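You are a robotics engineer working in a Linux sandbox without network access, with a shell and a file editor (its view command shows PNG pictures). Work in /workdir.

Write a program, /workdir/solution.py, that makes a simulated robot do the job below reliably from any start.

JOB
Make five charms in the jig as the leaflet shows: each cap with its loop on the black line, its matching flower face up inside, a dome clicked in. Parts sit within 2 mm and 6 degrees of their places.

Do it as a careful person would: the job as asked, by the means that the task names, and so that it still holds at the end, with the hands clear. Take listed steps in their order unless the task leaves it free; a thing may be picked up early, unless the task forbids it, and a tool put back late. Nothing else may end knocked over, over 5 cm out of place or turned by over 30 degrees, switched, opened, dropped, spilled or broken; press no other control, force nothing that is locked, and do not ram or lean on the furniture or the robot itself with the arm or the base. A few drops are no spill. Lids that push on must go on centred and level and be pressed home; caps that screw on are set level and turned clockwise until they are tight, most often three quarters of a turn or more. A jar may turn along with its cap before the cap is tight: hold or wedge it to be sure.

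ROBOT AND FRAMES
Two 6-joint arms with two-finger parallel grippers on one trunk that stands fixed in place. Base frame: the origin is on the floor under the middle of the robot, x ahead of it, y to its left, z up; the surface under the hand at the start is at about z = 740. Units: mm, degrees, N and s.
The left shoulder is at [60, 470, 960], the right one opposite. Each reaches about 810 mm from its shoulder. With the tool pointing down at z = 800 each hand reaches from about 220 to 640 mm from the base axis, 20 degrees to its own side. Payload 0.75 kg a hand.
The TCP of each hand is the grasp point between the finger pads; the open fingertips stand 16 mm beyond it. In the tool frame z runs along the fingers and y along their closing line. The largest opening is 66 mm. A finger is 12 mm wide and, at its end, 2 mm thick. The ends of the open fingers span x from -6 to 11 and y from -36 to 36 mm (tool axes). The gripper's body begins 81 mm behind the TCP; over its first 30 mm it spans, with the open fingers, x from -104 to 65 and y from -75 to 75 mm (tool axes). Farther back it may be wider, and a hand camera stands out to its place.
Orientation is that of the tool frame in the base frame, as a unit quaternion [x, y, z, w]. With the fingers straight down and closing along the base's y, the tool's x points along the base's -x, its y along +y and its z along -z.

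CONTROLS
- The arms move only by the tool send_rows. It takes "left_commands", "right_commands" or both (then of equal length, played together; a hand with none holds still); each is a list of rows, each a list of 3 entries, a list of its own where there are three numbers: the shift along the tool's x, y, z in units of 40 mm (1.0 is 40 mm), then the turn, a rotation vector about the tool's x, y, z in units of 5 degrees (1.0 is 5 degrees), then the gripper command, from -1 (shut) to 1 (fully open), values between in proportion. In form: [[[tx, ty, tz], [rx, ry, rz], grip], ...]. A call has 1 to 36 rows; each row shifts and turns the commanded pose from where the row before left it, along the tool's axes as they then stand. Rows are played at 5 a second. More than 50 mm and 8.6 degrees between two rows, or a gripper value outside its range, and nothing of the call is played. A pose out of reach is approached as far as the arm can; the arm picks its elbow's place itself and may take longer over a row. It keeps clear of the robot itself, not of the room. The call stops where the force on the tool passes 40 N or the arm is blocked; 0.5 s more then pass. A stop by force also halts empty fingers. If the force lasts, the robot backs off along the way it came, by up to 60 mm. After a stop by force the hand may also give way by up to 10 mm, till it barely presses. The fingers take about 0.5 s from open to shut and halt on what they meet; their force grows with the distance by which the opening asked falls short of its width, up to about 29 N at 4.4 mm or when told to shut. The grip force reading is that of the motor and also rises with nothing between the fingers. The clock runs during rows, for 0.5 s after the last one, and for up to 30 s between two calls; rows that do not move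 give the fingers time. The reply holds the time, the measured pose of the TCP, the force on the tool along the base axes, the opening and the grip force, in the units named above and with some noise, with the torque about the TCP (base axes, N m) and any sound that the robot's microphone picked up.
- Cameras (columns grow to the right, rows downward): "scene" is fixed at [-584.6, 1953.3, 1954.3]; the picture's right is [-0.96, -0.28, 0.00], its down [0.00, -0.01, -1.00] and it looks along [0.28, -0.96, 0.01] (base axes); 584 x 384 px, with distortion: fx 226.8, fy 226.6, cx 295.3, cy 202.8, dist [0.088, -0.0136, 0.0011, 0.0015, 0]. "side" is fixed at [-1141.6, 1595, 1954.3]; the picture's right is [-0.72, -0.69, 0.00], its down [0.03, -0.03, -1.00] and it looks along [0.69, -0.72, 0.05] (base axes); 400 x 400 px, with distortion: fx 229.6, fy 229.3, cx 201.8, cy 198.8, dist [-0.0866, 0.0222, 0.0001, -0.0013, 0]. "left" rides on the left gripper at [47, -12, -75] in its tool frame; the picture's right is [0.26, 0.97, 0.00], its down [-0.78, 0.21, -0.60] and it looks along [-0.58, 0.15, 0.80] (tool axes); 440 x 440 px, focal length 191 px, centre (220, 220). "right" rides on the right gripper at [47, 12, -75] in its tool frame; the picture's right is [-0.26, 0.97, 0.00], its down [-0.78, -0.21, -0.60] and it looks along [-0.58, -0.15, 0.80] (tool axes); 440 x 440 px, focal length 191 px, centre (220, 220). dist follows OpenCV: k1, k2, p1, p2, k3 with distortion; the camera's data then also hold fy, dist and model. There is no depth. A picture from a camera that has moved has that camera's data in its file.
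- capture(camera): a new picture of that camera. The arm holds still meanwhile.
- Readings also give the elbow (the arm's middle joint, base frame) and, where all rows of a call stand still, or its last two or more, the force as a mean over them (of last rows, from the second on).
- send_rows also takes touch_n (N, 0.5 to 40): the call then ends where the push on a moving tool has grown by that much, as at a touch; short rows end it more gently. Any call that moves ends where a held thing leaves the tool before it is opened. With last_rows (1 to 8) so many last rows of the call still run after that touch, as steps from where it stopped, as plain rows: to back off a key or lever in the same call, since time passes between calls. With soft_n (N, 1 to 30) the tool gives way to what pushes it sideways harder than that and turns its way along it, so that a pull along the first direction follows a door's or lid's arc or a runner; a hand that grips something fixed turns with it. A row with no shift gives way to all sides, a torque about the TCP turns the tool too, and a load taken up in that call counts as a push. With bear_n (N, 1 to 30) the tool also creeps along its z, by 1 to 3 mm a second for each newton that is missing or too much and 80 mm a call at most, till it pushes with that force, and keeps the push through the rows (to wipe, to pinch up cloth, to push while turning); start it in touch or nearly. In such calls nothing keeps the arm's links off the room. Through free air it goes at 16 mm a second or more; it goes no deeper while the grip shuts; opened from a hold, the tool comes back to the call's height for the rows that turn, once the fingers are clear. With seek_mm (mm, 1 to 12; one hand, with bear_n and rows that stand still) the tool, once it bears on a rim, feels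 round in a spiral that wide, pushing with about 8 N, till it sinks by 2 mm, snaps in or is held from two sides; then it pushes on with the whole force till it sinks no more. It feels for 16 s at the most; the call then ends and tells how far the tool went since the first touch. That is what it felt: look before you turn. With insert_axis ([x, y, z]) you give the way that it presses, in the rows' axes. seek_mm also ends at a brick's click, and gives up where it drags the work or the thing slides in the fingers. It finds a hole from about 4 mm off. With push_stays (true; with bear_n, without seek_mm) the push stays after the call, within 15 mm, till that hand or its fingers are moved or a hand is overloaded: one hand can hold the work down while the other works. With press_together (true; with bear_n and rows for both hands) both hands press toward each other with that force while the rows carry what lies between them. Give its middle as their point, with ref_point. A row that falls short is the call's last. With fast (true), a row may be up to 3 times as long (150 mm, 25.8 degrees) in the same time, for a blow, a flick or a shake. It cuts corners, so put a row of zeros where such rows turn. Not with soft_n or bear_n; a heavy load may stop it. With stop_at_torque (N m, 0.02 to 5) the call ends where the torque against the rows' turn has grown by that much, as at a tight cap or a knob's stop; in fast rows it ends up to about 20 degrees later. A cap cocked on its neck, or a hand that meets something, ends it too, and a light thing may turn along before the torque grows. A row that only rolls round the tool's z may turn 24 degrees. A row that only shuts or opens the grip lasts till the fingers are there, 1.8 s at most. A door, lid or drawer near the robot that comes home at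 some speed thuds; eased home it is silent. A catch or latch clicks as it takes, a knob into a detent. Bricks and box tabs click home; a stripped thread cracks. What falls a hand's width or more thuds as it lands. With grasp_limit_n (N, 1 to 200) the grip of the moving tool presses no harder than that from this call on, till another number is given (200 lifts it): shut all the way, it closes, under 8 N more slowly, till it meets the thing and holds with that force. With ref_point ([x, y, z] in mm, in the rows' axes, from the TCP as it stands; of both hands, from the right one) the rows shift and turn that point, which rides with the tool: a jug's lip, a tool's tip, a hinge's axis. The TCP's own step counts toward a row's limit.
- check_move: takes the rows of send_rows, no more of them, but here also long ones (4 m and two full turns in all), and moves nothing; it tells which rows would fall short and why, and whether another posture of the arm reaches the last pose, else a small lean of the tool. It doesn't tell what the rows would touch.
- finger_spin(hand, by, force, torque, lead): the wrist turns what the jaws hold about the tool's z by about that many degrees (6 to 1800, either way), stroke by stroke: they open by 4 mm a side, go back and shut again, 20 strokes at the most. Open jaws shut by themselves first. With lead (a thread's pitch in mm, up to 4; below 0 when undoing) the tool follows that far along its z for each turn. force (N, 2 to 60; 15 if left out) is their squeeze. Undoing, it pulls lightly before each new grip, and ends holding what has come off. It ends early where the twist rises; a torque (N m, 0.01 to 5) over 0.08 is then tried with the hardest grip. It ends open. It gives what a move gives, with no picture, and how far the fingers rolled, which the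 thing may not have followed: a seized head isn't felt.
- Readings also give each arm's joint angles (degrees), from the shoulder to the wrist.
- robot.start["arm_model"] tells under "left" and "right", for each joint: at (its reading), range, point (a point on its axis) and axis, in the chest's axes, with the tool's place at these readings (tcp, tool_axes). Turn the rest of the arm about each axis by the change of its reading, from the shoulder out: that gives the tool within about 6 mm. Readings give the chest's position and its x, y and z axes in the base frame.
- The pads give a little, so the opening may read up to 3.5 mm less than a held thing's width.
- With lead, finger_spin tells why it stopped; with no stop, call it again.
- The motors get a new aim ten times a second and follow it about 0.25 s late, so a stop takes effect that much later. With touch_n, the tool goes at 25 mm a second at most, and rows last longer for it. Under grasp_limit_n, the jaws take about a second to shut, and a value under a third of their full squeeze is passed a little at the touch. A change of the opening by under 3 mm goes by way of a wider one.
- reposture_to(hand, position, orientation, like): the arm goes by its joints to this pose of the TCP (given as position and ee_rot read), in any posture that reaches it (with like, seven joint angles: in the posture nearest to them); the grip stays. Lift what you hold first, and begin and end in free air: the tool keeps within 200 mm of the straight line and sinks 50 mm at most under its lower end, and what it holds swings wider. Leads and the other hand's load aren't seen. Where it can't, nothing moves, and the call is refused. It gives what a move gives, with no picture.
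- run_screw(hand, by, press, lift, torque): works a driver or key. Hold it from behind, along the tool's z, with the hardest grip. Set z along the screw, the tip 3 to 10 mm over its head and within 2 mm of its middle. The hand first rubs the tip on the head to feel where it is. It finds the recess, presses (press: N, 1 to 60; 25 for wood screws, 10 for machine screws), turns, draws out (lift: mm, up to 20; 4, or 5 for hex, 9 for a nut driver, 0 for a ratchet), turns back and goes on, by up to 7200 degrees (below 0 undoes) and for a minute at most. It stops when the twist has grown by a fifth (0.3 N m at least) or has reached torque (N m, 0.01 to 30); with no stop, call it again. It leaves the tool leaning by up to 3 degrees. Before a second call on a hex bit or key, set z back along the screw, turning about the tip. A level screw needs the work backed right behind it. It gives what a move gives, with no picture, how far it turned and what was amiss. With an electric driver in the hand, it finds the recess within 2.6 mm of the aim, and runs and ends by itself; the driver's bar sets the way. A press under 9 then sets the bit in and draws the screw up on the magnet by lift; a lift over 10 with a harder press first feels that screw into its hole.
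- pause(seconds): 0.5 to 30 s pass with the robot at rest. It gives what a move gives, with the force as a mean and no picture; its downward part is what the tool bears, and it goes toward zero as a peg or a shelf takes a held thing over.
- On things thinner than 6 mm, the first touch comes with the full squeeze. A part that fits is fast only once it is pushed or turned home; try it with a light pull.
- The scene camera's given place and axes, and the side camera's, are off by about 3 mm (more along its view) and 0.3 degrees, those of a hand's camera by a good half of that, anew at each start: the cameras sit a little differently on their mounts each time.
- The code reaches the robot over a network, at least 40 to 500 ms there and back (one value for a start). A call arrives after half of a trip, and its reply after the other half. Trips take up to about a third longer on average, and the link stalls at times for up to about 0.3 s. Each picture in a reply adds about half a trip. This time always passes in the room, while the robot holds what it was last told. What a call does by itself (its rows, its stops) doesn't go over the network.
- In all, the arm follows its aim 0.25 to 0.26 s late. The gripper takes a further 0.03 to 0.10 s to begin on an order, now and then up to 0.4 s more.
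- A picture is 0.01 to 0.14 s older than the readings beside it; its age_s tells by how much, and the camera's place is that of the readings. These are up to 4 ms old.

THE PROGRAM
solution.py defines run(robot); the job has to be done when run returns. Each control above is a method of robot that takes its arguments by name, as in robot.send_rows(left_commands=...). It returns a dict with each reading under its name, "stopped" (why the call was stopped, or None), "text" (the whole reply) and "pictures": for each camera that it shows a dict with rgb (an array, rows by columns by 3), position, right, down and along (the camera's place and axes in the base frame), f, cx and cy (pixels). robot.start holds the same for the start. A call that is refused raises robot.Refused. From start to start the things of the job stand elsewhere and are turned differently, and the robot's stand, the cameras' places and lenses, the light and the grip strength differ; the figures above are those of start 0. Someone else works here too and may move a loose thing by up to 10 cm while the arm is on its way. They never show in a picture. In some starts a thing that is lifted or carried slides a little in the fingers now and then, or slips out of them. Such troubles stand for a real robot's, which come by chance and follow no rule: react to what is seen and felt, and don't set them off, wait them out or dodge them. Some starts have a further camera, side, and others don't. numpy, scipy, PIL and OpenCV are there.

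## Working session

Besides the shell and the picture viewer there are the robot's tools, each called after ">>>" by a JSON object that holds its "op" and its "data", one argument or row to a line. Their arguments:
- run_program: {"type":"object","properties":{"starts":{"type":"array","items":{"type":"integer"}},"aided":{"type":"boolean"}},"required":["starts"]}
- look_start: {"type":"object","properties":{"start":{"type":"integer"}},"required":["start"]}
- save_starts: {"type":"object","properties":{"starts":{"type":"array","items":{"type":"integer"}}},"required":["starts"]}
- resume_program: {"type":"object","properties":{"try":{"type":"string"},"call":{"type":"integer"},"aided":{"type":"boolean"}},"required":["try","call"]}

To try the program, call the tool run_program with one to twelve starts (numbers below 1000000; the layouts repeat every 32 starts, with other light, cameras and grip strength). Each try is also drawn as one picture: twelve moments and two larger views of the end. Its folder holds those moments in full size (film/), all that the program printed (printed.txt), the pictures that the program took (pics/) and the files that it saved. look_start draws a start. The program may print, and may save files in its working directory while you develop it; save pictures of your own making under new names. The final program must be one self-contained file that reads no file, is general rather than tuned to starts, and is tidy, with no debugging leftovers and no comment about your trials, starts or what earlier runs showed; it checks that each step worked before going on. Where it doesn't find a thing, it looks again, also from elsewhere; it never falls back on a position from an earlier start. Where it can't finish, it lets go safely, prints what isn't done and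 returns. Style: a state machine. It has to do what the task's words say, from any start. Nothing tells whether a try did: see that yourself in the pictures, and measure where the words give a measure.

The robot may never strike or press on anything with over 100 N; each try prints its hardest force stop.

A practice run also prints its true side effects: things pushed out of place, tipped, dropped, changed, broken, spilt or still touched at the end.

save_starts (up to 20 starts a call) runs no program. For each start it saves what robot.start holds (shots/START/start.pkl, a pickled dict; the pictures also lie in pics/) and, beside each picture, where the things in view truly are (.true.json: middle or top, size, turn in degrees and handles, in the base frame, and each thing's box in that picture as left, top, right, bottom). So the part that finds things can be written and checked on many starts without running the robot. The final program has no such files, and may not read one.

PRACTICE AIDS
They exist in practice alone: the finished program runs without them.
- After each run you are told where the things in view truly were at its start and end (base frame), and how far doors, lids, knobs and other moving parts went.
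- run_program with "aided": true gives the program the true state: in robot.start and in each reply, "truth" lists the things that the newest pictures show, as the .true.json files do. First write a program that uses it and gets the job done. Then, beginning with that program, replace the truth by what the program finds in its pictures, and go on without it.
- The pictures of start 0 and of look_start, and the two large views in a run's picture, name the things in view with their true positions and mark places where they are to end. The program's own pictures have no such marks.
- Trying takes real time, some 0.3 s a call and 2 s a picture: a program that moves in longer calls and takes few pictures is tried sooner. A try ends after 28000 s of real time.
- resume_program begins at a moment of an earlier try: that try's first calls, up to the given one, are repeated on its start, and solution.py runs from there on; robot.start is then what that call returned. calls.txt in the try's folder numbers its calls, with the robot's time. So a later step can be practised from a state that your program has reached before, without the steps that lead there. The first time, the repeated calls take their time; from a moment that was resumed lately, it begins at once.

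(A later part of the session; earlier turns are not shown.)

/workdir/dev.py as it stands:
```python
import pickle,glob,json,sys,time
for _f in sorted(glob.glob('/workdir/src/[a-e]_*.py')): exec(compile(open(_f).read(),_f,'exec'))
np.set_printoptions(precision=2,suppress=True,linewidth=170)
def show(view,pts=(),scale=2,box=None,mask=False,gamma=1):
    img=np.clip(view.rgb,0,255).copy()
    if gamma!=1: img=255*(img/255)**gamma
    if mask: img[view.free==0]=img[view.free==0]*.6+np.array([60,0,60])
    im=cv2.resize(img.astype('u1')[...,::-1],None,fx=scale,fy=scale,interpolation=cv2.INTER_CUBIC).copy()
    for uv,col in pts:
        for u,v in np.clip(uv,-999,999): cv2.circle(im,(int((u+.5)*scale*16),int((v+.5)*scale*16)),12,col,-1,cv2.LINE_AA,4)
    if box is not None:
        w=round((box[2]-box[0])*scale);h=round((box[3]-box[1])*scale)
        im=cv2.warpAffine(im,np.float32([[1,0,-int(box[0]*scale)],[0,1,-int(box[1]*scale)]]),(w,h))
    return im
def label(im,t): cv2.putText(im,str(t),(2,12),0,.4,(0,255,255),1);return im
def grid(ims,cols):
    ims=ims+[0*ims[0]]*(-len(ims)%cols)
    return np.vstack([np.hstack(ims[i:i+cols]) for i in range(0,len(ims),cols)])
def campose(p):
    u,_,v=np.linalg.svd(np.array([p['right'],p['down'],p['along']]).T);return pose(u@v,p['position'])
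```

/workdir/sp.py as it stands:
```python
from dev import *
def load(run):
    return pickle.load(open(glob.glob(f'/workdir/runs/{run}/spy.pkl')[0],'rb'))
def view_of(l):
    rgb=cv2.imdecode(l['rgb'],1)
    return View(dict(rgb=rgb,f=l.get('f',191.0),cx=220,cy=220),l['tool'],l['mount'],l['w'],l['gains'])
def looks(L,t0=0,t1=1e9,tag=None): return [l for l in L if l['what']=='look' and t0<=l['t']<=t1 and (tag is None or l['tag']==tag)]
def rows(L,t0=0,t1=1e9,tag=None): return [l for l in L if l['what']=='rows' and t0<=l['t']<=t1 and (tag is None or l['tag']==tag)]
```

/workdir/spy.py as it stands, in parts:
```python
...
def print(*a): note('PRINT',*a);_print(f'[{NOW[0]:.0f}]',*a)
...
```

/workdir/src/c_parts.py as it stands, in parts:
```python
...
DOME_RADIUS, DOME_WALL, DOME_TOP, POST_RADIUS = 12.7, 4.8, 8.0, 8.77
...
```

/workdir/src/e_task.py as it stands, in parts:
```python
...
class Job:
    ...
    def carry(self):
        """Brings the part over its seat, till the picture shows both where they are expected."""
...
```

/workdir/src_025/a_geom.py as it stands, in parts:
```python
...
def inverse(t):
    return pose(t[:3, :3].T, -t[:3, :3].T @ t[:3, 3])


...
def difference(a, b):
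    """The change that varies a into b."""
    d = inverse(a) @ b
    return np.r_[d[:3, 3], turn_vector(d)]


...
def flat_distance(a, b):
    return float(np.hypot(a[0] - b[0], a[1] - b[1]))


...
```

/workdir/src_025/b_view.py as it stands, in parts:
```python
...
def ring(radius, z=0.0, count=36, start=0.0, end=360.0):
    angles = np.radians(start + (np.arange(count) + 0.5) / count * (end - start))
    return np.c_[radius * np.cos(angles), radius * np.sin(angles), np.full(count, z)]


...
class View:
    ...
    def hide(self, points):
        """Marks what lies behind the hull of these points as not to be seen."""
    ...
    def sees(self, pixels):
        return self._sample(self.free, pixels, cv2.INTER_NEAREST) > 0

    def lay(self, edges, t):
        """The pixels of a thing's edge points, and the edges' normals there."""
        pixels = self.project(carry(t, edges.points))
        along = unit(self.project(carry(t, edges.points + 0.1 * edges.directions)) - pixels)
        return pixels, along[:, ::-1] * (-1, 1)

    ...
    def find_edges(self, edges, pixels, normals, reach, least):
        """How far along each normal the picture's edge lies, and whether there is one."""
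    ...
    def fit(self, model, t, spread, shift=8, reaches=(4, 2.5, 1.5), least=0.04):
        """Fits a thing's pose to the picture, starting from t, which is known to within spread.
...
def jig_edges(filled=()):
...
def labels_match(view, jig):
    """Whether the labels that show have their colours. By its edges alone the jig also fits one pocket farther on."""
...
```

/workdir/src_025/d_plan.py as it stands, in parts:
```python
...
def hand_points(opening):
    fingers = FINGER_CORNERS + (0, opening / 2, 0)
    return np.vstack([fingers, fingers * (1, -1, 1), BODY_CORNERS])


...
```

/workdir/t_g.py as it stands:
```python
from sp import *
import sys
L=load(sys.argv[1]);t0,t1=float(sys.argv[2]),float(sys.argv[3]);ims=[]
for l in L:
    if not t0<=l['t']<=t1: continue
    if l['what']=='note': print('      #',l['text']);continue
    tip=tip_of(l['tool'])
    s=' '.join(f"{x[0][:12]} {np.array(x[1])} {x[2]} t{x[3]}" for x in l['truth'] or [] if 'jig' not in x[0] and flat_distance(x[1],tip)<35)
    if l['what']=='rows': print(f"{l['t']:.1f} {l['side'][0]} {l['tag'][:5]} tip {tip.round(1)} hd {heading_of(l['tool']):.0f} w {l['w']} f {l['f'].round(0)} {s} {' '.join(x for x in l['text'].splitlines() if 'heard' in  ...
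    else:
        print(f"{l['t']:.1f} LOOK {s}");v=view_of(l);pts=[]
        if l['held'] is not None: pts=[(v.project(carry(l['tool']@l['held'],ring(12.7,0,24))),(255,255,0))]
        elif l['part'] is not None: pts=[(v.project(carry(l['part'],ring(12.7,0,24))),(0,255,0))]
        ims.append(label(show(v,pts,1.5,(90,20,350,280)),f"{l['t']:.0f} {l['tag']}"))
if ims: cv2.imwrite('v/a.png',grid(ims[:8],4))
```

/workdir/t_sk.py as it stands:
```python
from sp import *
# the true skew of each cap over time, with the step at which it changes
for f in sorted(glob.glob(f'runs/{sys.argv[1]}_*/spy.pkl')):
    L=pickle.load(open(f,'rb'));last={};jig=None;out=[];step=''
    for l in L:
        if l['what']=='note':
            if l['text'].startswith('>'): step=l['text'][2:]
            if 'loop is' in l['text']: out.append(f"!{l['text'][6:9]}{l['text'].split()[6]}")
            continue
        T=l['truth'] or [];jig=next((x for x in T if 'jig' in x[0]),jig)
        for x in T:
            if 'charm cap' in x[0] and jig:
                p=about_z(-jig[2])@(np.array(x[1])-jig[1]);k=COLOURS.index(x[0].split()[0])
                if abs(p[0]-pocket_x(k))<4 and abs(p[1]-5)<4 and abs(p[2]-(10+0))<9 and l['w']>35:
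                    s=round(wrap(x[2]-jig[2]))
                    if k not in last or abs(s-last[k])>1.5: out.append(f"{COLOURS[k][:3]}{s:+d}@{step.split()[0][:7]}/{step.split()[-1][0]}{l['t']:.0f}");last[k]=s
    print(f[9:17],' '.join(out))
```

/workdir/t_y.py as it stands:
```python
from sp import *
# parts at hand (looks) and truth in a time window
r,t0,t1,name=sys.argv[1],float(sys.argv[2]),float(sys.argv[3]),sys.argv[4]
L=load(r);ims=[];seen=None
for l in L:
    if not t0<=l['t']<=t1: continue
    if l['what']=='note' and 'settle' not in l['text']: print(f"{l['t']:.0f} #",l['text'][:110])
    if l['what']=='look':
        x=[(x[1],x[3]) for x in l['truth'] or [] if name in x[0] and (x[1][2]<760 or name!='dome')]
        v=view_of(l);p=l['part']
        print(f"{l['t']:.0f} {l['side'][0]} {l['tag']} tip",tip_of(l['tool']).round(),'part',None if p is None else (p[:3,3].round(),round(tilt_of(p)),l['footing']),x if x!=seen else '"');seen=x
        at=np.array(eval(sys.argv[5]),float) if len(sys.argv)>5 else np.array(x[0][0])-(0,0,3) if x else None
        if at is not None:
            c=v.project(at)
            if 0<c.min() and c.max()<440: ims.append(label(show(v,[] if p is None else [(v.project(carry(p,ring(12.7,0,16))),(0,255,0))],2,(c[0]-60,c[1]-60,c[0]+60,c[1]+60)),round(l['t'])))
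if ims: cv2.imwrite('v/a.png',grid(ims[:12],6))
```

View /workdir/v/a.png

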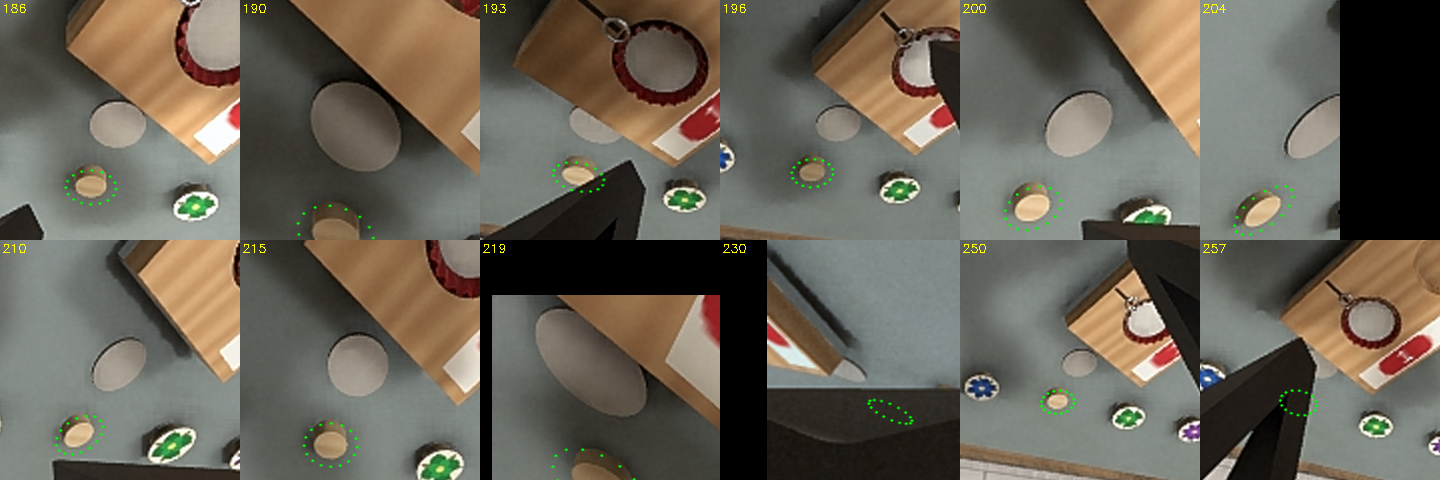

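View /workdir/v/b.png

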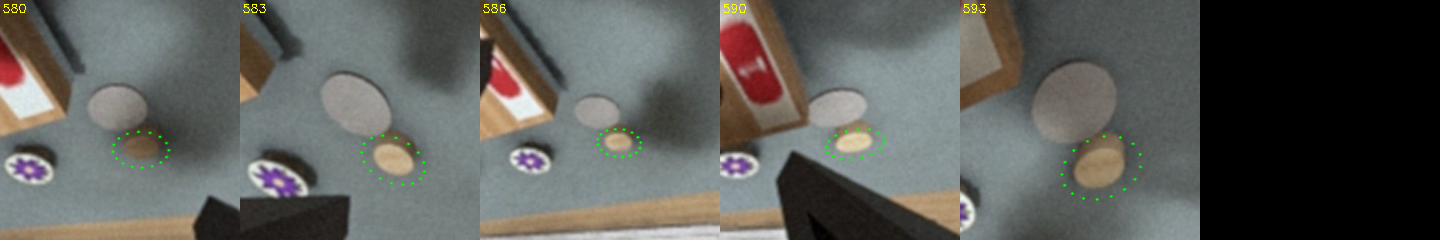

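```bash
cd /workdir && python3 t_y.py 026_start282 788 815 "yellow flower" | cut -c1-140; cp v/a.png v/b.png; python3 t_y.py 026_start287 545 665 "purple charm" | cut -c1-150; grep -n "held \|reach" runs/026_start287/notes.txt | awk '$2>545 && $2<665' | cut -c1-120 | head -8
```

```text
788 # PRINT Yellow flower: DROP [440. -91. 796.].
788 # > recover yellow flower
791 # > search yellow flower
799 r search tip [434. -95. 824.] part (array([633.,  35., 754.]), 0, -8.0) [([437.0, -80.0, 741.0], 180)]
803 r search tip [470. -60. 821.] part (array([633.,  35., 754.]), 0, -8.0) "
806 r search tip [390. -48. 825.] part (array([633.,  35., 754.]), 0, -8.0) "
810 r search tip [ 396. -137.  820.] part (array([633.,  35., 754.]), 0, -8.0) "
814 r search tip [ 481. -141.  824.] part (array([633.,  35., 754.]), 0, -8.0) "
546 l approach tip [503. 178. 797.] part (array([508., 179., 758.]), 0, -8.0) [([517.0, 180.0, 760.0], 0)]
549 l approach tip [506. 180. 779.] part (array([508., 179., 757.]), 0, -8.0) "
549 #    left at [508. 178. 757.] foot -8.0 tilt 0 lean 18 reach 551 q [  27.   54.   61.   18.   72. -115.]
549 # > grasp purple cap
557 l grasp tip [507. 178. 784.] part (array([508., 178., 757.]), 0, -8.0) [([517.0, 180.0, 783.0], 0)]
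557 #    held [ 0.2  -0.5  -0.3  -0.27 -0.05  0.47] 30.8
557 # > carry purple cap
563 l carry tip [458.   8. 789.] part (array([508., 178., 757.]), 0, -8.0) [([461.0, 8.0, 788.0], 5)]
563 #    held [ 0.04  0.38  0.33  0.12 -0.08 -0.59] 30.8
566 l carry tip [378. -22. 900.] part (array([508., 178., 757.]), 0, -8.0) [([382.0, -22.0, 898.0], 14)]
569 l carry tip [461.  12. 787.] part (array([508., 178., 757.]), 0, -8.0) [([464.0, 12.0, 787.0], 6)]
569 #    held [ 0.03  0.32  0.15 -0.23  0.02  0.27] 30.8
572 l carry tip [378. -23. 898.] part (array([508., 178., 757.]), 0, -8.0) [([382.0, -23.0, 897.0], 14)]
575 l carry tip [460.   9. 788.] part (array([508., 178., 757.]), 0, -8.0) [([463.0, 9.0, 787.0], 5)]
575 #    held [0.   0.06 0.03 0.04 0.22 0.19] 30.8
578 l carry tip [379. -22. 897.] part (array([508., 178., 757.]), 0, -8.0) [([382.0, -22.0, 896.0], 14)]
581 l carry tip [459.   8. 787.] part (array([508., 178., 757.]), 0, -8.0) [([461.0, 8.0, 786.0], 5)]
581 #    held [ 0.    0.03  0.04  0.23 -0.05 -0.16] 30.8
584 l carry tip [377. -19. 896.] part (array([508., 178., 757.]), 0, -8.0) [([380.0, -19.0, 895.0], 14)]
584 # PRINT Purple cap: the pictures of its place don't agree.
584 # > recover purple cap
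587 # > carry purple cap
590 l carry tip [462.  13. 786.] part (array([508., 178., 757.]), 0, -8.0) [([465.0, 12.0, 785.0], 5)]
590 #    held [ 0.03  0.17 -0.02 -0.35 -0.17  0.15] 30.8
593 l carry tip [378. -22. 899.] part (array([508., 178., 757.]), 0, -8.0) [([382.0, -22.0, 898.0], 14)]
596 l carry tip [461.   7. 785.] part (array([508., 178., 757.]), 0, -8.0) [([463.0, 7.0, 785.0], 5)]
596 #    held [ 0.   -0.07 -0.08  0.14 -0.   -0.11] 30.8
599 l carry tip [380. -22. 896.] part (array([508., 178., 757.]), 0, -8.0) [([383.0, -22.0, 895.0], 14)]
602 l carry tip [460.   9. 785.] part (array([508., 178., 757.]), 0, -8.0) [([462.0, 9.0, 785.0], 5)]
602 #    held [-0.02  0.06  0.06  0.12  0.01  0.  ] 30.8
605 l carry tip [378. -20. 896.] part (array([508., 178., 757.]), 0, -8.0) [([382.0, -20.0, 895.0], 14)]
608 l carry tip [459.  10. 786.] part (array([508., 178., 757.]), 0, -8.0) [([462.0, 10.0, 785.0], 5)]
608 #    held [ 0.01  0.17  0.04 -0.19 -0.21  1.11] 30.8
611 l carry tip [378. -21. 895.] part (array([508., 178., 757.]), 0, -8.0) [([381.0, -20.0, 894.0], 14)]
611 # PRINT Purple cap: the pictures of its place don't agree.
611 # > recover purple cap
614 # > carry purple cap
617 l carry tip [461.   8. 790.] part (array([508., 178., 757.]), 0, -8.0) [([463.0, 8.0, 789.0], 5)]
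617 #    held [ 0.06  0.09 -0.12  0.22  0.19 -0.7 ] 30.8
620 l carry tip [379. -23. 897.] part (array([508., 178., 757.]), 0, -8.0) [([382.0, -22.0, 896.0], 14)]
623 l carry tip [460.   8. 787.] part (array([508., 178., 757.]), 0, -8.0) [([462.0, 8.0, 787.0], 5)]
623 #    held [-0.    0.1   0.08  0.03 -0.36  0.3 ] 30.8
626 l carry tip [381. -21. 896.] part (array([508., 178., 757.]), 0, -8.0) [([384.0, -21.0, 895.0], 14)]
629 l carry tip [461.   9. 786.] part (array([508., 178., 757.]), 0, -8.0) [([463.0, 9.0, 786.0], 5)]
629 #    held [-0.    0.02 -0.07 -0.16  0.03  0.08] 30.8
632 l carry tip [378. -23. 896.] part (array([508., 178., 757.]), 0, -8.0) [([381.0, -22.0, 895.0], 14)]
635 l carry tip [460.   9. 790.] part (array([508., 178., 757.]), 0, -8.0) [([463.0, 9.0, 789.0], 5)]
635 #    held [ 0.01  0.01 -0.09  0.09  0.18 -0.32] 30.8
638 l carry tip [379. -22. 897.] part (array([508., 178., 757.]), 0, -8.0) [([382.0, -22.0, 896.0], 14)]
638 # PRINT Purple cap: the pictures of its place don't agree.
638 # > recover purple cap
641 # > carry purple cap
644 l carry tip [461.   7. 789.] part (array([508., 178., 757.]), 0, -8.0) [([464.0, 7.0, 789.0], 5)]
644 #    held [ 0.01  0.11  0.01  0.07 -0.16  0.07] 30.8
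646 l carry tip [376. -25. 896.] part (array([508., 178., 757.]), 0, -8.0) [([379.0, -24.0, 895.0], 14)]
650 l carry tip [460.   9. 788.] part (array([508., 178., 757.]), 0, -8.0) [([462.0, 9.0, 788.0], 5)]
650 #    held [ 0.   -0.05 -0.06 -0.06 -0.11  0.1 ] 30.8
653 l carry tip [377. -23. 897.] part (array([508., 178., 757.]), 0, -8.0) [([380.0, -22.0, 895.0], 14)]
656 l carry tip [461.   7. 790.] part (array([508., 178., 757.]), 0, -8.0) [([463.0, 7.0, 789.0], 6)]
656 #    held [ 0.01  0.13 -0.    0.05 -0.13  0.03] 30.8
656 #    reach 541 q [51. 51. 65. -9. 44. 18.]
656 # > place purple cap
139: 549.4    left at [508. 178. 757.] foot -8.0 tilt 0 lean 18 reach 551 q [  27.   54.   61.   18.   72. -115.]
142: 557.3    held [ 0.2  -0.5  -0.3  -0.27 -0.05  0.47] 30.8
144: 563.1    held [ 0.04  0.38  0.33  0.12 -0.08 -0.59] 30.8
145: 569.2    held [ 0.03  0.32  0.15 -0.23  0.02  0.27] 30.8
146: 575.3    held [0.   0.06 0.03 0.04 0.22 0.19] 30.8
147: 581.4    held [ 0.    0.03  0.04  0.23 -0.05 -0.16] 30.8
151: 589.9    held [ 0.03  0.17 -0.02 -0.35 -0.17  0.15] 30.8
152: 596.0    held [ 0.   -0.07 -0.08  0.14 -0.   -0.11] 30.8
```

View /workdir/v/b.png

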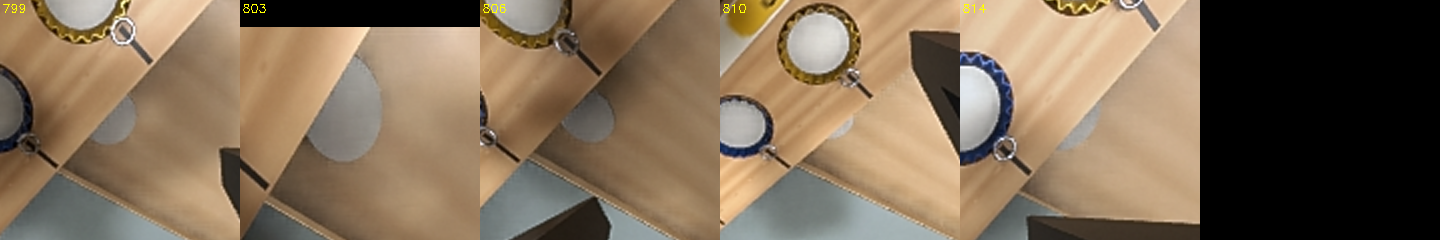

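```bash
cd /workdir && cat > t_x.py <<'EOF'
from sp import *
L=load('026_start287');ims=[]
for t in (563,569,656):
    l=looks(L,t-.6,t+.6)[0];v=view_of(l)
    v.hide(carry(v.tool @ l['held'], np.vstack([ring(17, 0, 12), ring(17, DOME_TOP, 12)])))
    e=jig_edges(l['filled']);cr=e[np.abs(e.directions[:,1])>.6]
    f=v.fit(lambda eye:e,l['jig'],np.r_[[20.0]*3,[6.0]*3],8,(5,3,2,1.5,1.5));a=v.fit(lambda eye:cr,f.pose,np.full(6,.01),0,(1.5,))
    print(t,l['filled'],round(f.support,2),f.count,round(a.support,2),a.count,labels_match(v,f.pose),difference(l['jig'],f.pose))
    px,n=v.lay(e,f.pose);vis=v.sees(px+1.5*n)&v.sees(px-1.5*n);o,fd=v.find_edges(e,px,n,1.5,.04);g=fd&(np.abs(o)<.9)
    ims.append(show(v,[(px[vis&g],(0,255,0)),(px[vis&~g],(0,0,255))],1.4,mask=True))
cv2.imwrite('v/a.png',grid(ims[::2],2))
EOF
python3 t_x.py
```

```text
563 [0, 1, 2, 3] 0.78 45 1.0 34 True [-0.33 -0.93  0.1   0.79  0.32 -0.18]
569 [0, 1, 2, 3] 0.76 39 1.0 28 True [ 0.21 -0.88  0.44  1.27  0.26 -0.11]
656 [0, 1, 2, 3] 0.79 46 1.0 34 True [-0.   -1.28  0.13  1.42  0.12  0.02]
```

View /workdir/v/a.png

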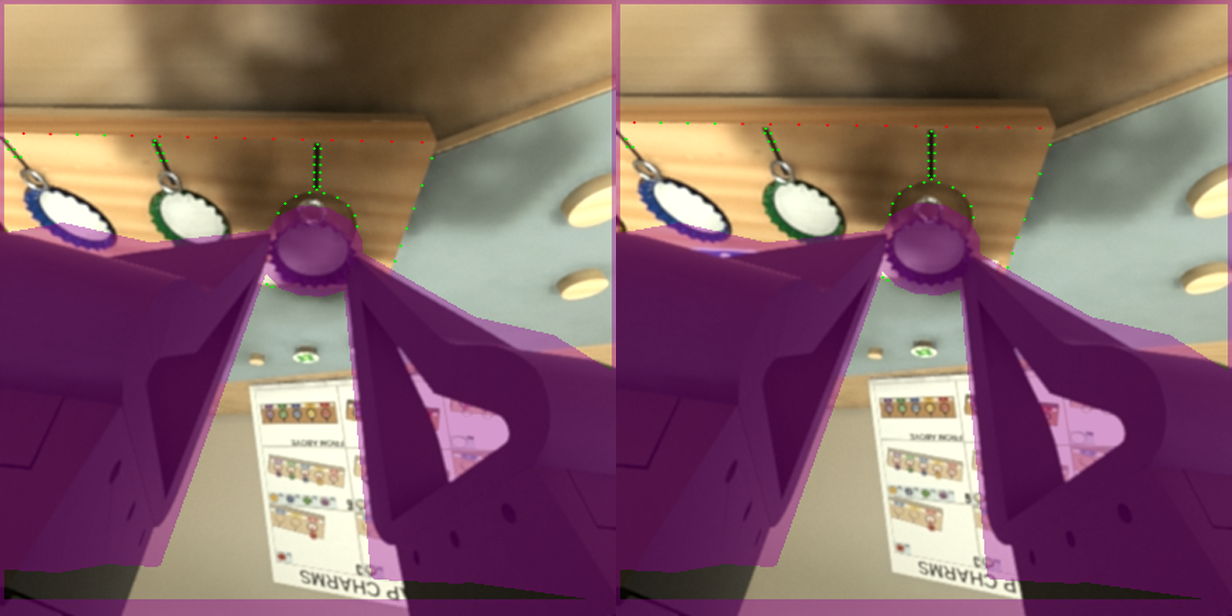

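```bash
cd /workdir && for s in 286 291 288; do echo == $s; awk '$1>1090' runs/026_start$s/notes.txt | grep -E "PRINT|at \[|seated" | cut -c1-110 | tail -22; done; python3 t_sk.py 026 | grep -E "286|291|288|287" | cut -c1-330
```

```text
== 286
1101.4    seated [-0.09  0.89 -0.01  0.   -0.01 -0.83]
1106.3 PRINT Purple dome: it isn't where it was seen.
1129.7 PRINT Purple dome: it lies out of reach.
1329.9    right at [454. -68. 771.] foot 2.8 tilt 0 lean 12 reach 525 q [46. 46. 71. -1. 50.  5.]
1341.2 PRINT Purple dome: the fingers missed it.
1375.3    left at [444. -19. 772.] foot 2.8 tilt 0 lean 24 reach 542 q [52. 51. 64. -3. 41.  6.]
1393.8 PRINT Purple dome: the fingers missed it.
1428.8    right at [453. -69. 772.] foot 0.0 tilt 0 lean 12 reach 525 q [ 44.  47.  71.   7.  52. -32.]
1445.6 PRINT Purple dome: the fingers missed it.
1478.4    right at [496. -83. 772.] foot 2.8 tilt 0 lean 34 reach 536 q [ 31.  51.  67.  39.  57. -92.]
1491.6 PRINT Purple dome: the fingers missed it.
1499.2    seated [ 0.16  1.1  -0.    0.01  0.01  1.48]
1502.4    seated None
1506.6    seated None
1512.2    seated None
1512.2 PRINT Yellow cap: it isn't in its pocket.
1544.0    right at [496. -75. 771.] foot 0.0 tilt 0 lean 18 reach 535 q [ 39.  49.  67.  12.  49. -39.]
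1568.4    seated [ 0.37 -0.16 -0.02  0.03 -0.02  1.22]
1573.2    seated [-0.22  0.45  0.01 -0.   -0.03 -0.83]
1582.3    seated [-0.19  0.81  0.01  0.04  0.03  1.21]
1587.2 PRINT Not done: the dome of the purple charm.
== 291
1147.0    seated [-0.25  0.36  0.06 -0.02 -0.03 -2.23]
1152.1 PRINT Purple dome: it isn't where it was seen.
1173.9 PRINT Purple dome: it lies out of reach.
1181.5 PRINT Purple dome: it isn't where it was seen.
1610.2    right at [ 356. -142.  765.] foot 0.0 tilt 4 lean 12 reach 399 q [ 46.  28. 109.   8.  31. -41.]
1622.1 PRINT Purple dome: the fingers missed it.
1764.5    right at [ 356. -144.  767.] foot 2.8 tilt 5 lean 15 reach 399 q [ 51.  28. 109. -15.  31.  27.]
1778.8 PRINT Purple dome: the fingers missed it.
1947.4    right at [438. -38. 770.] foot 0.0 tilt 4 lean 16 reach 538 q [ 53.  50.  66. -15.  55.  55.]
1959.6 PRINT Purple dome: the fingers missed it.
1965.8    seated [-0.37  0.08  0.11 -0.01 -0.09  1.29]
1968.5    seated None
1972.3    seated None
1977.4    seated None
1977.4 PRINT Yellow cap: it isn't in its pocket.
2113.2    right at [ 368. -182.  766.] foot 0.0 tilt 4 lean 3 reach 418 q [ 45.  30. 104.  -5.  44.  14.]
2136.0    seated [-0.35  0.18  0.03 -0.   -0.01 -0.83]
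2139.7    seated [-1.22  0.68  0.07  0.01 -0.05  3.69]
2143.4    seated [-1.23  0.71  0.07  0.03 -0.06  2.76]
2148.5    seated [-1.07  0.59  0.04  0.01 -0.03  2.96]
2152.2    seated [-0.39  0.55  0.06  0.02 -0.04 -1.35]
2156.2 PRINT Not done: the dome of the purple charm.
== 288
2067.4 PRINT Purple dome: it lies out of reach.
2070.0 PRINT Purple dome: it lies out of reach.
2072.5 PRINT Purple dome: it lies out of reach.
2075.0 PRINT Purple dome: it lies out of reach.
2085.1    seated [ 0.55  0.79  0.    0.01 -0.02  1.12]
2088.0    seated [-2.01 -1.53  0.05 -0.05  0.07  5.23]
2091.9    seated [-2.07 -2.66  0.1  -0.02  0.09  4.31]
2097.3    seated [-1.23 -1.49  0.   -0.02  0.09  7.16]
2097.3 PRINT Yellow cap: its loop is 7 degrees off the line.
2101.0    seated [-1.5  -1.93  0.07 -0.01  0.12  5.8 ]
2103.7    seated [-1.89 -1.84  0.08 -0.03  0.1   4.31]
2103.7 PRINT Yellow cap: it isn't where it was seen.
2109.1    seated [-2.19 -1.64  0.03 -0.08  0.05  2.94]
2113.0    seated [-1.78 -2.39  0.13 -0.03  0.13  4.43]
2118.3    seated [-1.18 -1.43 -0.01 -0.05  0.09  6.23]
2118.3 PRINT Yellow cap: its loop is 6 degrees off the line.
2122.1    seated [-1.45 -1.86  0.07 -0.02  0.1   5.34]
2124.8    seated [-2.12 -1.93  0.07 -0.04  0.08  4.11]
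2124.8    left at [462.  78. 765.] foot 4.2 tilt 3 lean 8 reach 537 q [46. 49. 66. -4. 57. 10.]
2147.5    seated [ 0.73 -0.4  -0.05 -0.05 -0.08  1.33]
2150.5    seated [ 1.07  0.2   0.01 -0.01 -0.03  2.81]
2154.6 PRINT Not done: the dome of the green charm; the dome of the purple charm.
start286 red+0@place/c168 yel+0@place/c344 blu+0@place/c487 gre+0@place/c534 pur+0@place/c571 blu-2@press/d998 !Blu4 blu+0@place/c1039 yel+3@grasp/d1341 yel+5@recover/d1344 yel+2@grasp/d1434 yel+0@grasp/d1436
start287 red+0@place/c166 red+2@place/d240 yel+1@place/c327 blu+1@place/c447 gre+1@place/c534 pur+0@place/c663 gre+6@place/d1141 !Gre7 gre+9@check_c/c1179 !Gre11 gre+0@place/c1208
start288 red+1@place/c132 red+6@place/d246 !Red8 red+0@place/c289 yel+0@place/c318 blu+0@place/c414 gre+0@place/c447 pur+0@place/c481 yel+4@grasp/d2032 yel+6@recover/d2034 !Yel7 !Yel6 yel+0@place/c2144
start291 red+0@place/c151 yel+0@place/c388 blu+0@place/c464 gre+0@place/c581 pur+0@place/c704 blu+5@place/f816 gre+26@search/d992 !Gre25 gre-1@place/c1144
```

```bash
cd /workdir && cat t_sk.py; cat > t_x.py <<'EOF'
from sp import *
for r,c,t in (('026_start287','green',1141),('026_start288','red',246),('024_start206','blue',788),('024_start198','yellow',553),('025_start239','purple',950)):
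    L=load(r);print(r)
    P=[l for l in L if l['what']=='note' and l['text'].startswith('> place') and l['t']<=t][-1]['t']
    lk=looks(L,0,P+.1)[-1];seat=lk['jig']@lk['cap']
    for l in rows(L,P,P+22):
        if l['tag']!='place': continue
        T=l['truth'] or [];x=[x for x in T if c+' charm' in x[0]];d=[y for y in T if 'dome' in y[0] and x and flat_distance(y[1],x[0][1])<9]
        low=carry(inverse(seat)@l['tool'],hand_points(l['w']))[:,2].min();mid=carry(inverse(seat)@l['tool'],lk['held'][:3,3])
        print(f"  {l['t']:.1f} w{l['w']} low {low:.1f} dome {mid.round(1)} fz {l['f'][2]:.0f}",x[0][1:3] if x else '',d[0][1:] if d else '', 'snap' if 'snap' in l['text'] else '')
EOF
python3 t_x.py
```

```text
from sp import *
# the true skew of each cap over time, with the step at which it changes
for f in sorted(glob.glob(f'runs/{sys.argv[1]}_*/spy.pkl')):
    L=pickle.load(open(f,'rb'));last={};jig=None;out=[];step=''
    for l in L:
        if l['what']=='note':
            if l['text'].startswith('>'): step=l['text'][2:]
            if 'loop is' in l['text']: out.append(f"!{l['text'][6:9]}{l['text'].split()[6]}")
            continue
        T=l['truth'] or [];jig=next((x for x in T if 'jig' in x[0]),jig)
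        for x in T:
            if 'charm cap' in x[0] and jig:
                p=about_z(-jig[2])@(np.array(x[1])-jig[1]);k=COLOURS.index(x[0].split()[0])
                if abs(p[0]-pocket_x(k))<4 and abs(p[1]-5)<4 and abs(p[2]-(10+0))<9 and l['w']>35:
                    s=round(wrap(x[2]-jig[2]))
                    if k not in last or abs(s-last[k])>1.5: out.append(f"{COLOURS[k][:3]}{s:+d}@{step.split()[0][:7]}/{step.split()[-1][0]}{l['t']:.0f}");last[k]=s
    print(f[9:17],' '.join(out))
026_start287
  1134.0 w24.5 low 12.5 dome [-1.9  0.7 12.7] fz 0 ([444.0, -41.0, 768.0], 67.0) ([444.0, -43.0, 784.0], 111.0, 5) 
  1135.3 w24.5 low 12.7 dome [-0.  -0.  12.9] fz 0 ([444.0, -41.0, 768.0], 67.0) ([445.0, -42.0, 784.0], 111.0, 5) 
  1137.0 w24.5 low 7.8 dome [-0.7 -0.   7.9] fz -2 ([444.0, -41.0, 768.0], 67.0) ([445.0, -43.0, 779.0], 111.0, 5) 
  1138.1 w33.6 low 5.3 dome [-2.6  0.5  5.4] fz -1 ([444.0, -42.0, 768.0], 72.0) ([447.0, -43.0, 774.0], 115.0, 4) 
  1140.0 w33.6 low 25.1 dome [-1.7 -1.4 25.3] fz -1 ([444.0, -42.0, 768.0], 72.0) ([447.0, -43.0, 774.0], 116.0, 4) 
  1141.1 w66.1 low 25.2 dome [-2.4 -0.3 25.3] fz -1 ([444.0, -42.0, 768.0], 72.0) ([447.0, -43.0, 774.0], 116.0, 4) 
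026_start288
  235.1 w24.4 low 13.4 dome [-0.8 -0.7 14.3] fz -0 ([509.0, 68.0, 775.0], -179.0) ([510.0, 71.0, 790.0], 120.0, 3) 
  236.6 w24.4 low 13.7 dome [-1.   0.  14.7] fz -1 ([509.0, 68.0, 775.0], -179.0) ([510.0, 70.0, 790.0], 119.0, 3) 
  238.3 w24.4 low 8.8 dome [1.5 1.  9.8] fz -0 ([509.0, 68.0, 775.0], -179.0) ([508.0, 70.0, 785.0], 120.0, 3) 
  239.7 w24.4 low 9.0 dome [-0.2 -0.1  9.9] fz -0 ([509.0, 68.0, 775.0], -179.0) ([510.0, 71.0, 785.0], 119.0, 3) 
  241.1 w24.4 low 9.1 dome [ 1.2  0.4 10.1] fz 0 ([509.0, 68.0, 775.0], -179.0) ([508.0, 70.0, 785.0], 120.0, 3) 
  242.4 w24.4 low 9.5 dome [ 0.3  0.8 10.4] fz -1 ([509.0, 68.0, 775.0], -179.0) ([509.0, 69.0, 786.0], 120.0, 3) 
  243.5 w33.6 low 9.4 dome [ 0.8  0.9 10.3] fz -0 ([509.0, 68.0, 775.0], -174.0) ([508.0, 71.0, 781.0], 122.0, 3) 
  245.4 w33.6 low 28.7 dome [ 0.8 -0.2 29.7] fz -0 ([509.0, 68.0, 775.0], -174.0) ([508.0, 71.0, 781.0], 122.0, 3) 
  246.5 w66.1 low 28.8 dome [ 0.4 -0.5 29.8] fz -1 ([509.0, 68.0, 775.0], -174.0) ([508.0, 71.0, 781.0], 122.0, 3) 
024_start206
  776.5 w24.5 low 10.7 dome [-2.9  1.8 10.2] fz -0 ([382.0, -38.0, 768.0], 43.0) ([380.0, -40.0, 780.0], 88.0, 3) 
  778.2 w24.5 low 12.6 dome [ 0.4  2.7 12.2] fz -2 ([382.0, -38.0, 768.0], 43.0) ([382.0, -37.0, 782.0], 88.0, 3) 
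  779.7 w24.5 low 12.4 dome [-0.4  1.3 12. ] fz 1 ([382.0, -38.0, 768.0], 43.0) ([382.0, -39.0, 782.0], 88.0, 3) 
  781.7 w24.5 low 7.6 dome [-1.5  0.2  7. ] fz -0 ([381.0, -37.0, 768.0], 45.0) ([383.0, -41.0, 777.0], 87.0, 3) 
  783.3 w24.5 low 8.3 dome [0.2 0.6 7.8] fz -1 ([381.0, -37.0, 768.0], 45.0) ([384.0, -39.0, 778.0], 87.0, 3) 
  784.5 w33.5 low 8.4 dome [0.7 0.6 7.9] fz -1 ([381.0, -37.0, 768.0], 49.0) ([383.0, -39.0, 774.0], 86.0, 3) 
  786.7 w33.5 low 29.5 dome [ 2.2 -0.4 29. ] fz -2 ([381.0, -37.0, 768.0], 49.0) ([383.0, -39.0, 774.0], 86.0, 3) 
  788.1 w65.9 low 29.4 dome [ 1.9  0.2 29.1] fz -2 ([381.0, -37.0, 768.0], 49.0) ([383.0, -39.0, 774.0], 86.0, 3) 
024_start198
  543.1 w24.4 low 14.4 dome [ 0.8 -0.4 16.2] fz -0 ([449.0, -6.0, 772.0], 178.0) ([449.0, -2.0, 789.0], 103.0, 2) 
  544.7 w24.4 low 6.8 dome [ 1.4 -0.9  8.6] fz -1 ([449.0, -6.0, 772.0], 178.0) ([449.0, -2.0, 781.0], 103.0, 2) 
  545.9 w24.4 low 6.3 dome [-0.2 -0.9  8.2] fz -2 ([449.0, -6.0, 772.0], 178.0) ([450.0, -1.0, 781.0], 103.0, 3) 
  547.1 w24.4 low 6.6 dome [ 0.1 -0.6  8.6] fz -2 ([449.0, -6.0, 772.0], 179.0) ([450.0, -2.0, 781.0], 103.0, 3) 
  548.3 w24.4 low 6.9 dome [0.6 0.2 8.8] fz -2 ([449.0, -6.0, 772.0], -180.0) ([450.0, -2.0, 781.0], 103.0, 2) 
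  549.5 w24.4 low 7.8 dome [-0.5 -0.5  9.7] fz -2 ([449.0, -6.0, 772.0], -180.0) ([450.0, -2.0, 782.0], 103.0, 3) 
  550.6 w33.4 low 7.9 dome [-0.5 -0.6  9.8] fz -1 ([449.0, -6.0, 772.0], -178.0) ([449.0, -3.0, 778.0], 103.0, 3) 
  552.4 w33.4 low 31.9 dome [-1.7 -1.7 33.8] fz -1 ([449.0, -6.0, 772.0], -178.0) ([449.0, -3.0, 778.0], 103.0, 3) 
  553.4 w66.0 low 32.2 dome [-1.9 -2.6 34.1] fz -0 ([449.0, -6.0, 772.0], -178.0) ([449.0, -3.0, 778.0], 103.0, 3) 
025_start239
  943.5 w24.5 low 12.2 dome [-0.7  0.2 11.6] fz -2 ([507.0, -28.0, 772.0], 32.0) ([507.0, -31.0, 785.0], -119.0, 2) 
  945.4 w24.5 low 5.8 dome [-1.4 -1.7  5.1] fz -1 ([507.0, -28.0, 772.0], 32.0) ([508.0, -34.0, 779.0], -120.0, 2) 
  946.7 w24.5 low 8.7 dome [0.5 0.3 8.1] fz -2 ([507.0, -28.0, 772.0], 32.0) ([508.0, -31.0, 782.0], -119.0, 2) 
  947.6 w33.5 low 8.6 dome [ 0.7 -0.1  8.1] fz -0 ([507.0, -28.0, 772.0], 35.0) ([509.0, -31.0, 778.0], -117.0, 3) 
  949.6 w33.5 low 28.9 dome [ 1.9 -1.3 28.3] fz -1 ([507.0, -28.0, 772.0], 35.0) ([509.0, -31.0, 778.0], -117.0, 3) 
  950.7 w66.0 low 28.5 dome [ 1.   0.1 28.4] fz -1 ([507.0, -28.0, 772.0], 35.0) ([509.0, -31.0, 778.0], -117.0, 3) 
```

```bash
cd /workdir && python3 t_g.py 026_start287 1158 1200 | cut -c1-170 | sed 's/green flower.*//' | head -44; for r in 024 025 026; do grep -h -A14 "loop is" runs/${r}_*/notes.txt | grep -E " at \[" | cut -c1-110; done
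```

```text
1159.2 r appro tip [441.8 -41.1 809.6] hd 29 w 65.8 f [-4. -5. -2.] green charm  [444. -42. 768.] 72.0 t4 
1159.2 LOOK green charm  [444. -42. 768.] 72.0 t4 
      #    seated [-0.44 -0.54  0.01  0.03  0.02  6.85]
1161.5 r appro tip [443.8 -41.5 789.8] hd 28 w 65.8 f [-5. -7. -1.] green charm  [444. -42. 768.] 72.0 t4 
1161.5 LOOK green charm  [444. -42. 768.] 72.0 t4 
      #    seated [-0.43 -0.38  0.05 -0.05 -0.01  6.43]
      #    right at [442. -41. 765.] foot 4.2 tilt 4 lean 16 reach 528 q [ 51.  48.  70. -11.  49.  30.]
      # > grasp green cap
1163.8 r grasp tip [443.7 -39.7 774.4] hd 28 w 42.7 f [-1. -1. -0.] green charm  [444. -42. 768.] 72.0 t4 
1165.1 r grasp tip [442.9 -39.9 774. ] hd 28 w 42.7 f [-2. -3. -1.] green charm  [444. -42. 768.] 72.0 t4 
      #    settle True 1 [0.99 0.54 0.5 ] [0.2  0.39 0.14]
1166.8 r grasp tip [442.8 -39.4 770.6] hd 27 w 42.7 f [-5. -7.  0.] green charm  [444. -42. 768.] 72.0 t4 
1167.7 r grasp tip [442.6 -39.8 770.6] hd 27 w 34.6 f [-4. -7.  1.] green charm  [444. -42. 768.] 72.0 t4 
1169.4 r grasp tip [443.4 -38.9 770.5] hd 28 w 34.6 f [ 0. -0.  1.] green charm  [444. -42. 768.] 72.0 t4 
1170.5 r grasp tip [442.7 -39.1 770.5] hd 28 w 30.8 f [4. 3. 1.] green charm  [443. -41. 768.] 73.0 t4 
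1172.3 r grasp tip [441.9 -38.6 795.5] hd 27 w 28.0 f [-3. -4. -1.] green charm  [444. -41. 768.] 75.0 t4 
1172.3 LOOK green charm  [444. -41. 768.] 75.0 t4 
      #    held [0. 0. 0. 0. 0. 0.] 28.0
      # > carry green cap
1173.5 r carry tip [442.3 -40.3 795.3] hd 27 w 10.8 f [-3. -4. -0.] green charm  [444. -41. 768.] 75.0 t4 
      # PRINT Green cap: the right arm was stopped in row 1 (right hand): the held thing left the tool; the commanded pose is now the measured one.
      # > recover green cap
1175.4 r recov tip [444.9 -36.3 838.4] hd 28 w 0.0 f [-4. -7. -1.] green charm  [444. -41. 768.] 75.0 t4 
1176.3 r recov tip [442.2 -40.1 841.8] hd 27 w 0.0 f [-0. -0. -4.] green charm  [444. -41. 768.] 75.0 t4 
      # > check_cap green cap
1178.8 r check tip [434.7 -45.9 799.3] hd 48 w 66.1 f [ 1.  2. -1.] green charm  [444. -41. 768.] 75.0 t4 
1178.8 LOOK green charm  [444. -41. 768.] 75.0 t4 
      #    seated [ 0.65  0.11  0.03  0.03 -0.03 10.3 ]
1182.7 r check tip [441.2 -48.8 797.5] hd 88 w 66.1 f [-1. -1. -1.] green charm  [444. -41. 768.] 75.0 t4 
1182.7 LOOK green charm  [444. -41. 768.] 75.0 t4 
      #    seated [ 0.74  0.24  0.02 -0.   -0.02 11.5 ]
      # PRINT Green cap: its loop is 11 degrees off the line.
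      # > approach green cap
1186.8 r appro tip [442.4 -39.1 808.9] hd 33 w 66.1 f [ 1. -0.  0.] green charm  [444. -41. 768.] 75.0 t4 
1186.8 LOOK green charm  [444. -41. 768.] 75.0 t4 
      #    seated [ 0.68  0.03  0.01  0.06 -0.01  9.92]
1189.0 r appro tip [442.6 -38.2 787.9] hd 31 w 66.1 f [ 3.  3. -1.] green charm  [444. -41. 768.] 75.0 t4 
1189.0 LOOK green charm  [444. -41. 768.] 75.0 t4 
      #    seated [ 0.52  0.12  0.04 -0.01 -0.07  9.32]
      #    right at [441. -40. 765.] foot 4.2 tilt 4 lean 16 reach 528 q [ 51.  48.  70. -10.  49.  26.]
      # > grasp green cap
1191.2 r grasp tip [442.1 -39.5 773.1] hd 30 w 45.1 f [ 4.  6. -1.] green charm  [444. -41. 768.] 75.0 t4 
      #    settle True 0 [-0.27 -0.55 -1.06] [-0.27 -0.55 -1.06]
1193.4 r grasp tip [441.8 -38.1 770.3] hd 30 w 43.0 f [-0. -0.  1.] green charm  [444. -41. 768.] 75.0 t4 
 592.5    left at [461.  74. 763.] foot 4.2 tilt 3 lean 8 reach 538 q [45. 49. 66. -2. 57. -4.]
 564.2    right at [402.  -9. 763.] foot 4.2 tilt 3 lean 13 reach 529 q [ 53.  48.  70.   3.  49. -22.]
 574.4    right at [448.  -1. 765.] foot 4.2 tilt 3 lean 20 reach 541 q [52. 51. 65. -5. 44.  8.]
 812.5    right at [384. -40. 763.] foot 4.2 tilt 3 lean 0 reach 536 q [ 54.  49.  67.  -3.  63. -37.]
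 969.3    right at [504. -34. 767.] foot 4.2 tilt 3 lean 29 reach 540 q [ 39.  52.  65.  26.  42. -58.]
 623.5    right at [439. -23. 769.] foot 4.2 tilt 4 lean 17 reach 539 q [ 46.  50.  66.  14.  52. -60.]
 696.4    right at [407. -61. 767.] foot 4.2 tilt 3 lean 2 reach 533 q [51. 48. 68. -3. 62. -4.]
1775.3    right at [ 501. -145.  763.] foot 4.2 tilt 3 lean 1 reach 544 q [ 37.  50.  64.  -2.  64. -28.]
1122.4    right at [ 423. -120.  766.] foot 4.2 tilt 8 lean 6 reach 489 q [47. 40. 83. -9. 52. 13.]
2916.4    left at [438. -18. 767.] foot 4.2 tilt 8 lean 23 reach 537 q [54. 50. 67. -5. 40. -4.]
1014.0    right at [469. -24. 767.] foot 4.2 tilt 0 lean 24 reach 524 q [ 47.  48.  71.   5.  37. -10.]
1161.5    right at [442. -41. 765.] foot 4.2 tilt 4 lean 16 reach 528 q [ 51.  48.  70. -11.  49.  30.]
1189.0    right at [441. -40. 765.] foot 4.2 tilt 4 lean 16 reach 528 q [ 51.  48.  70. -10.  49.  26.]
 269.3    left at [512.  74. 764.] foot 4.2 tilt 3 lean 20 reach 535 q [42. 50. 67. -5. 43.  8.]
2124.8    left at [462.  78. 765.] foot 4.2 tilt 3 lean 8 reach 537 q [46. 49. 66. -4. 57. 10.]
1122.9    right at [435. -87. 766.] foot 4.2 tilt 4 lean 3 reach 531 q [47. 47. 69. -4. 61. 19.]
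1046.4    left at [339.  23. 755.] foot 4.2 tilt 3 lean 4 reach 515 q [ 57.  46.  75.   4.  56. -70.]
```

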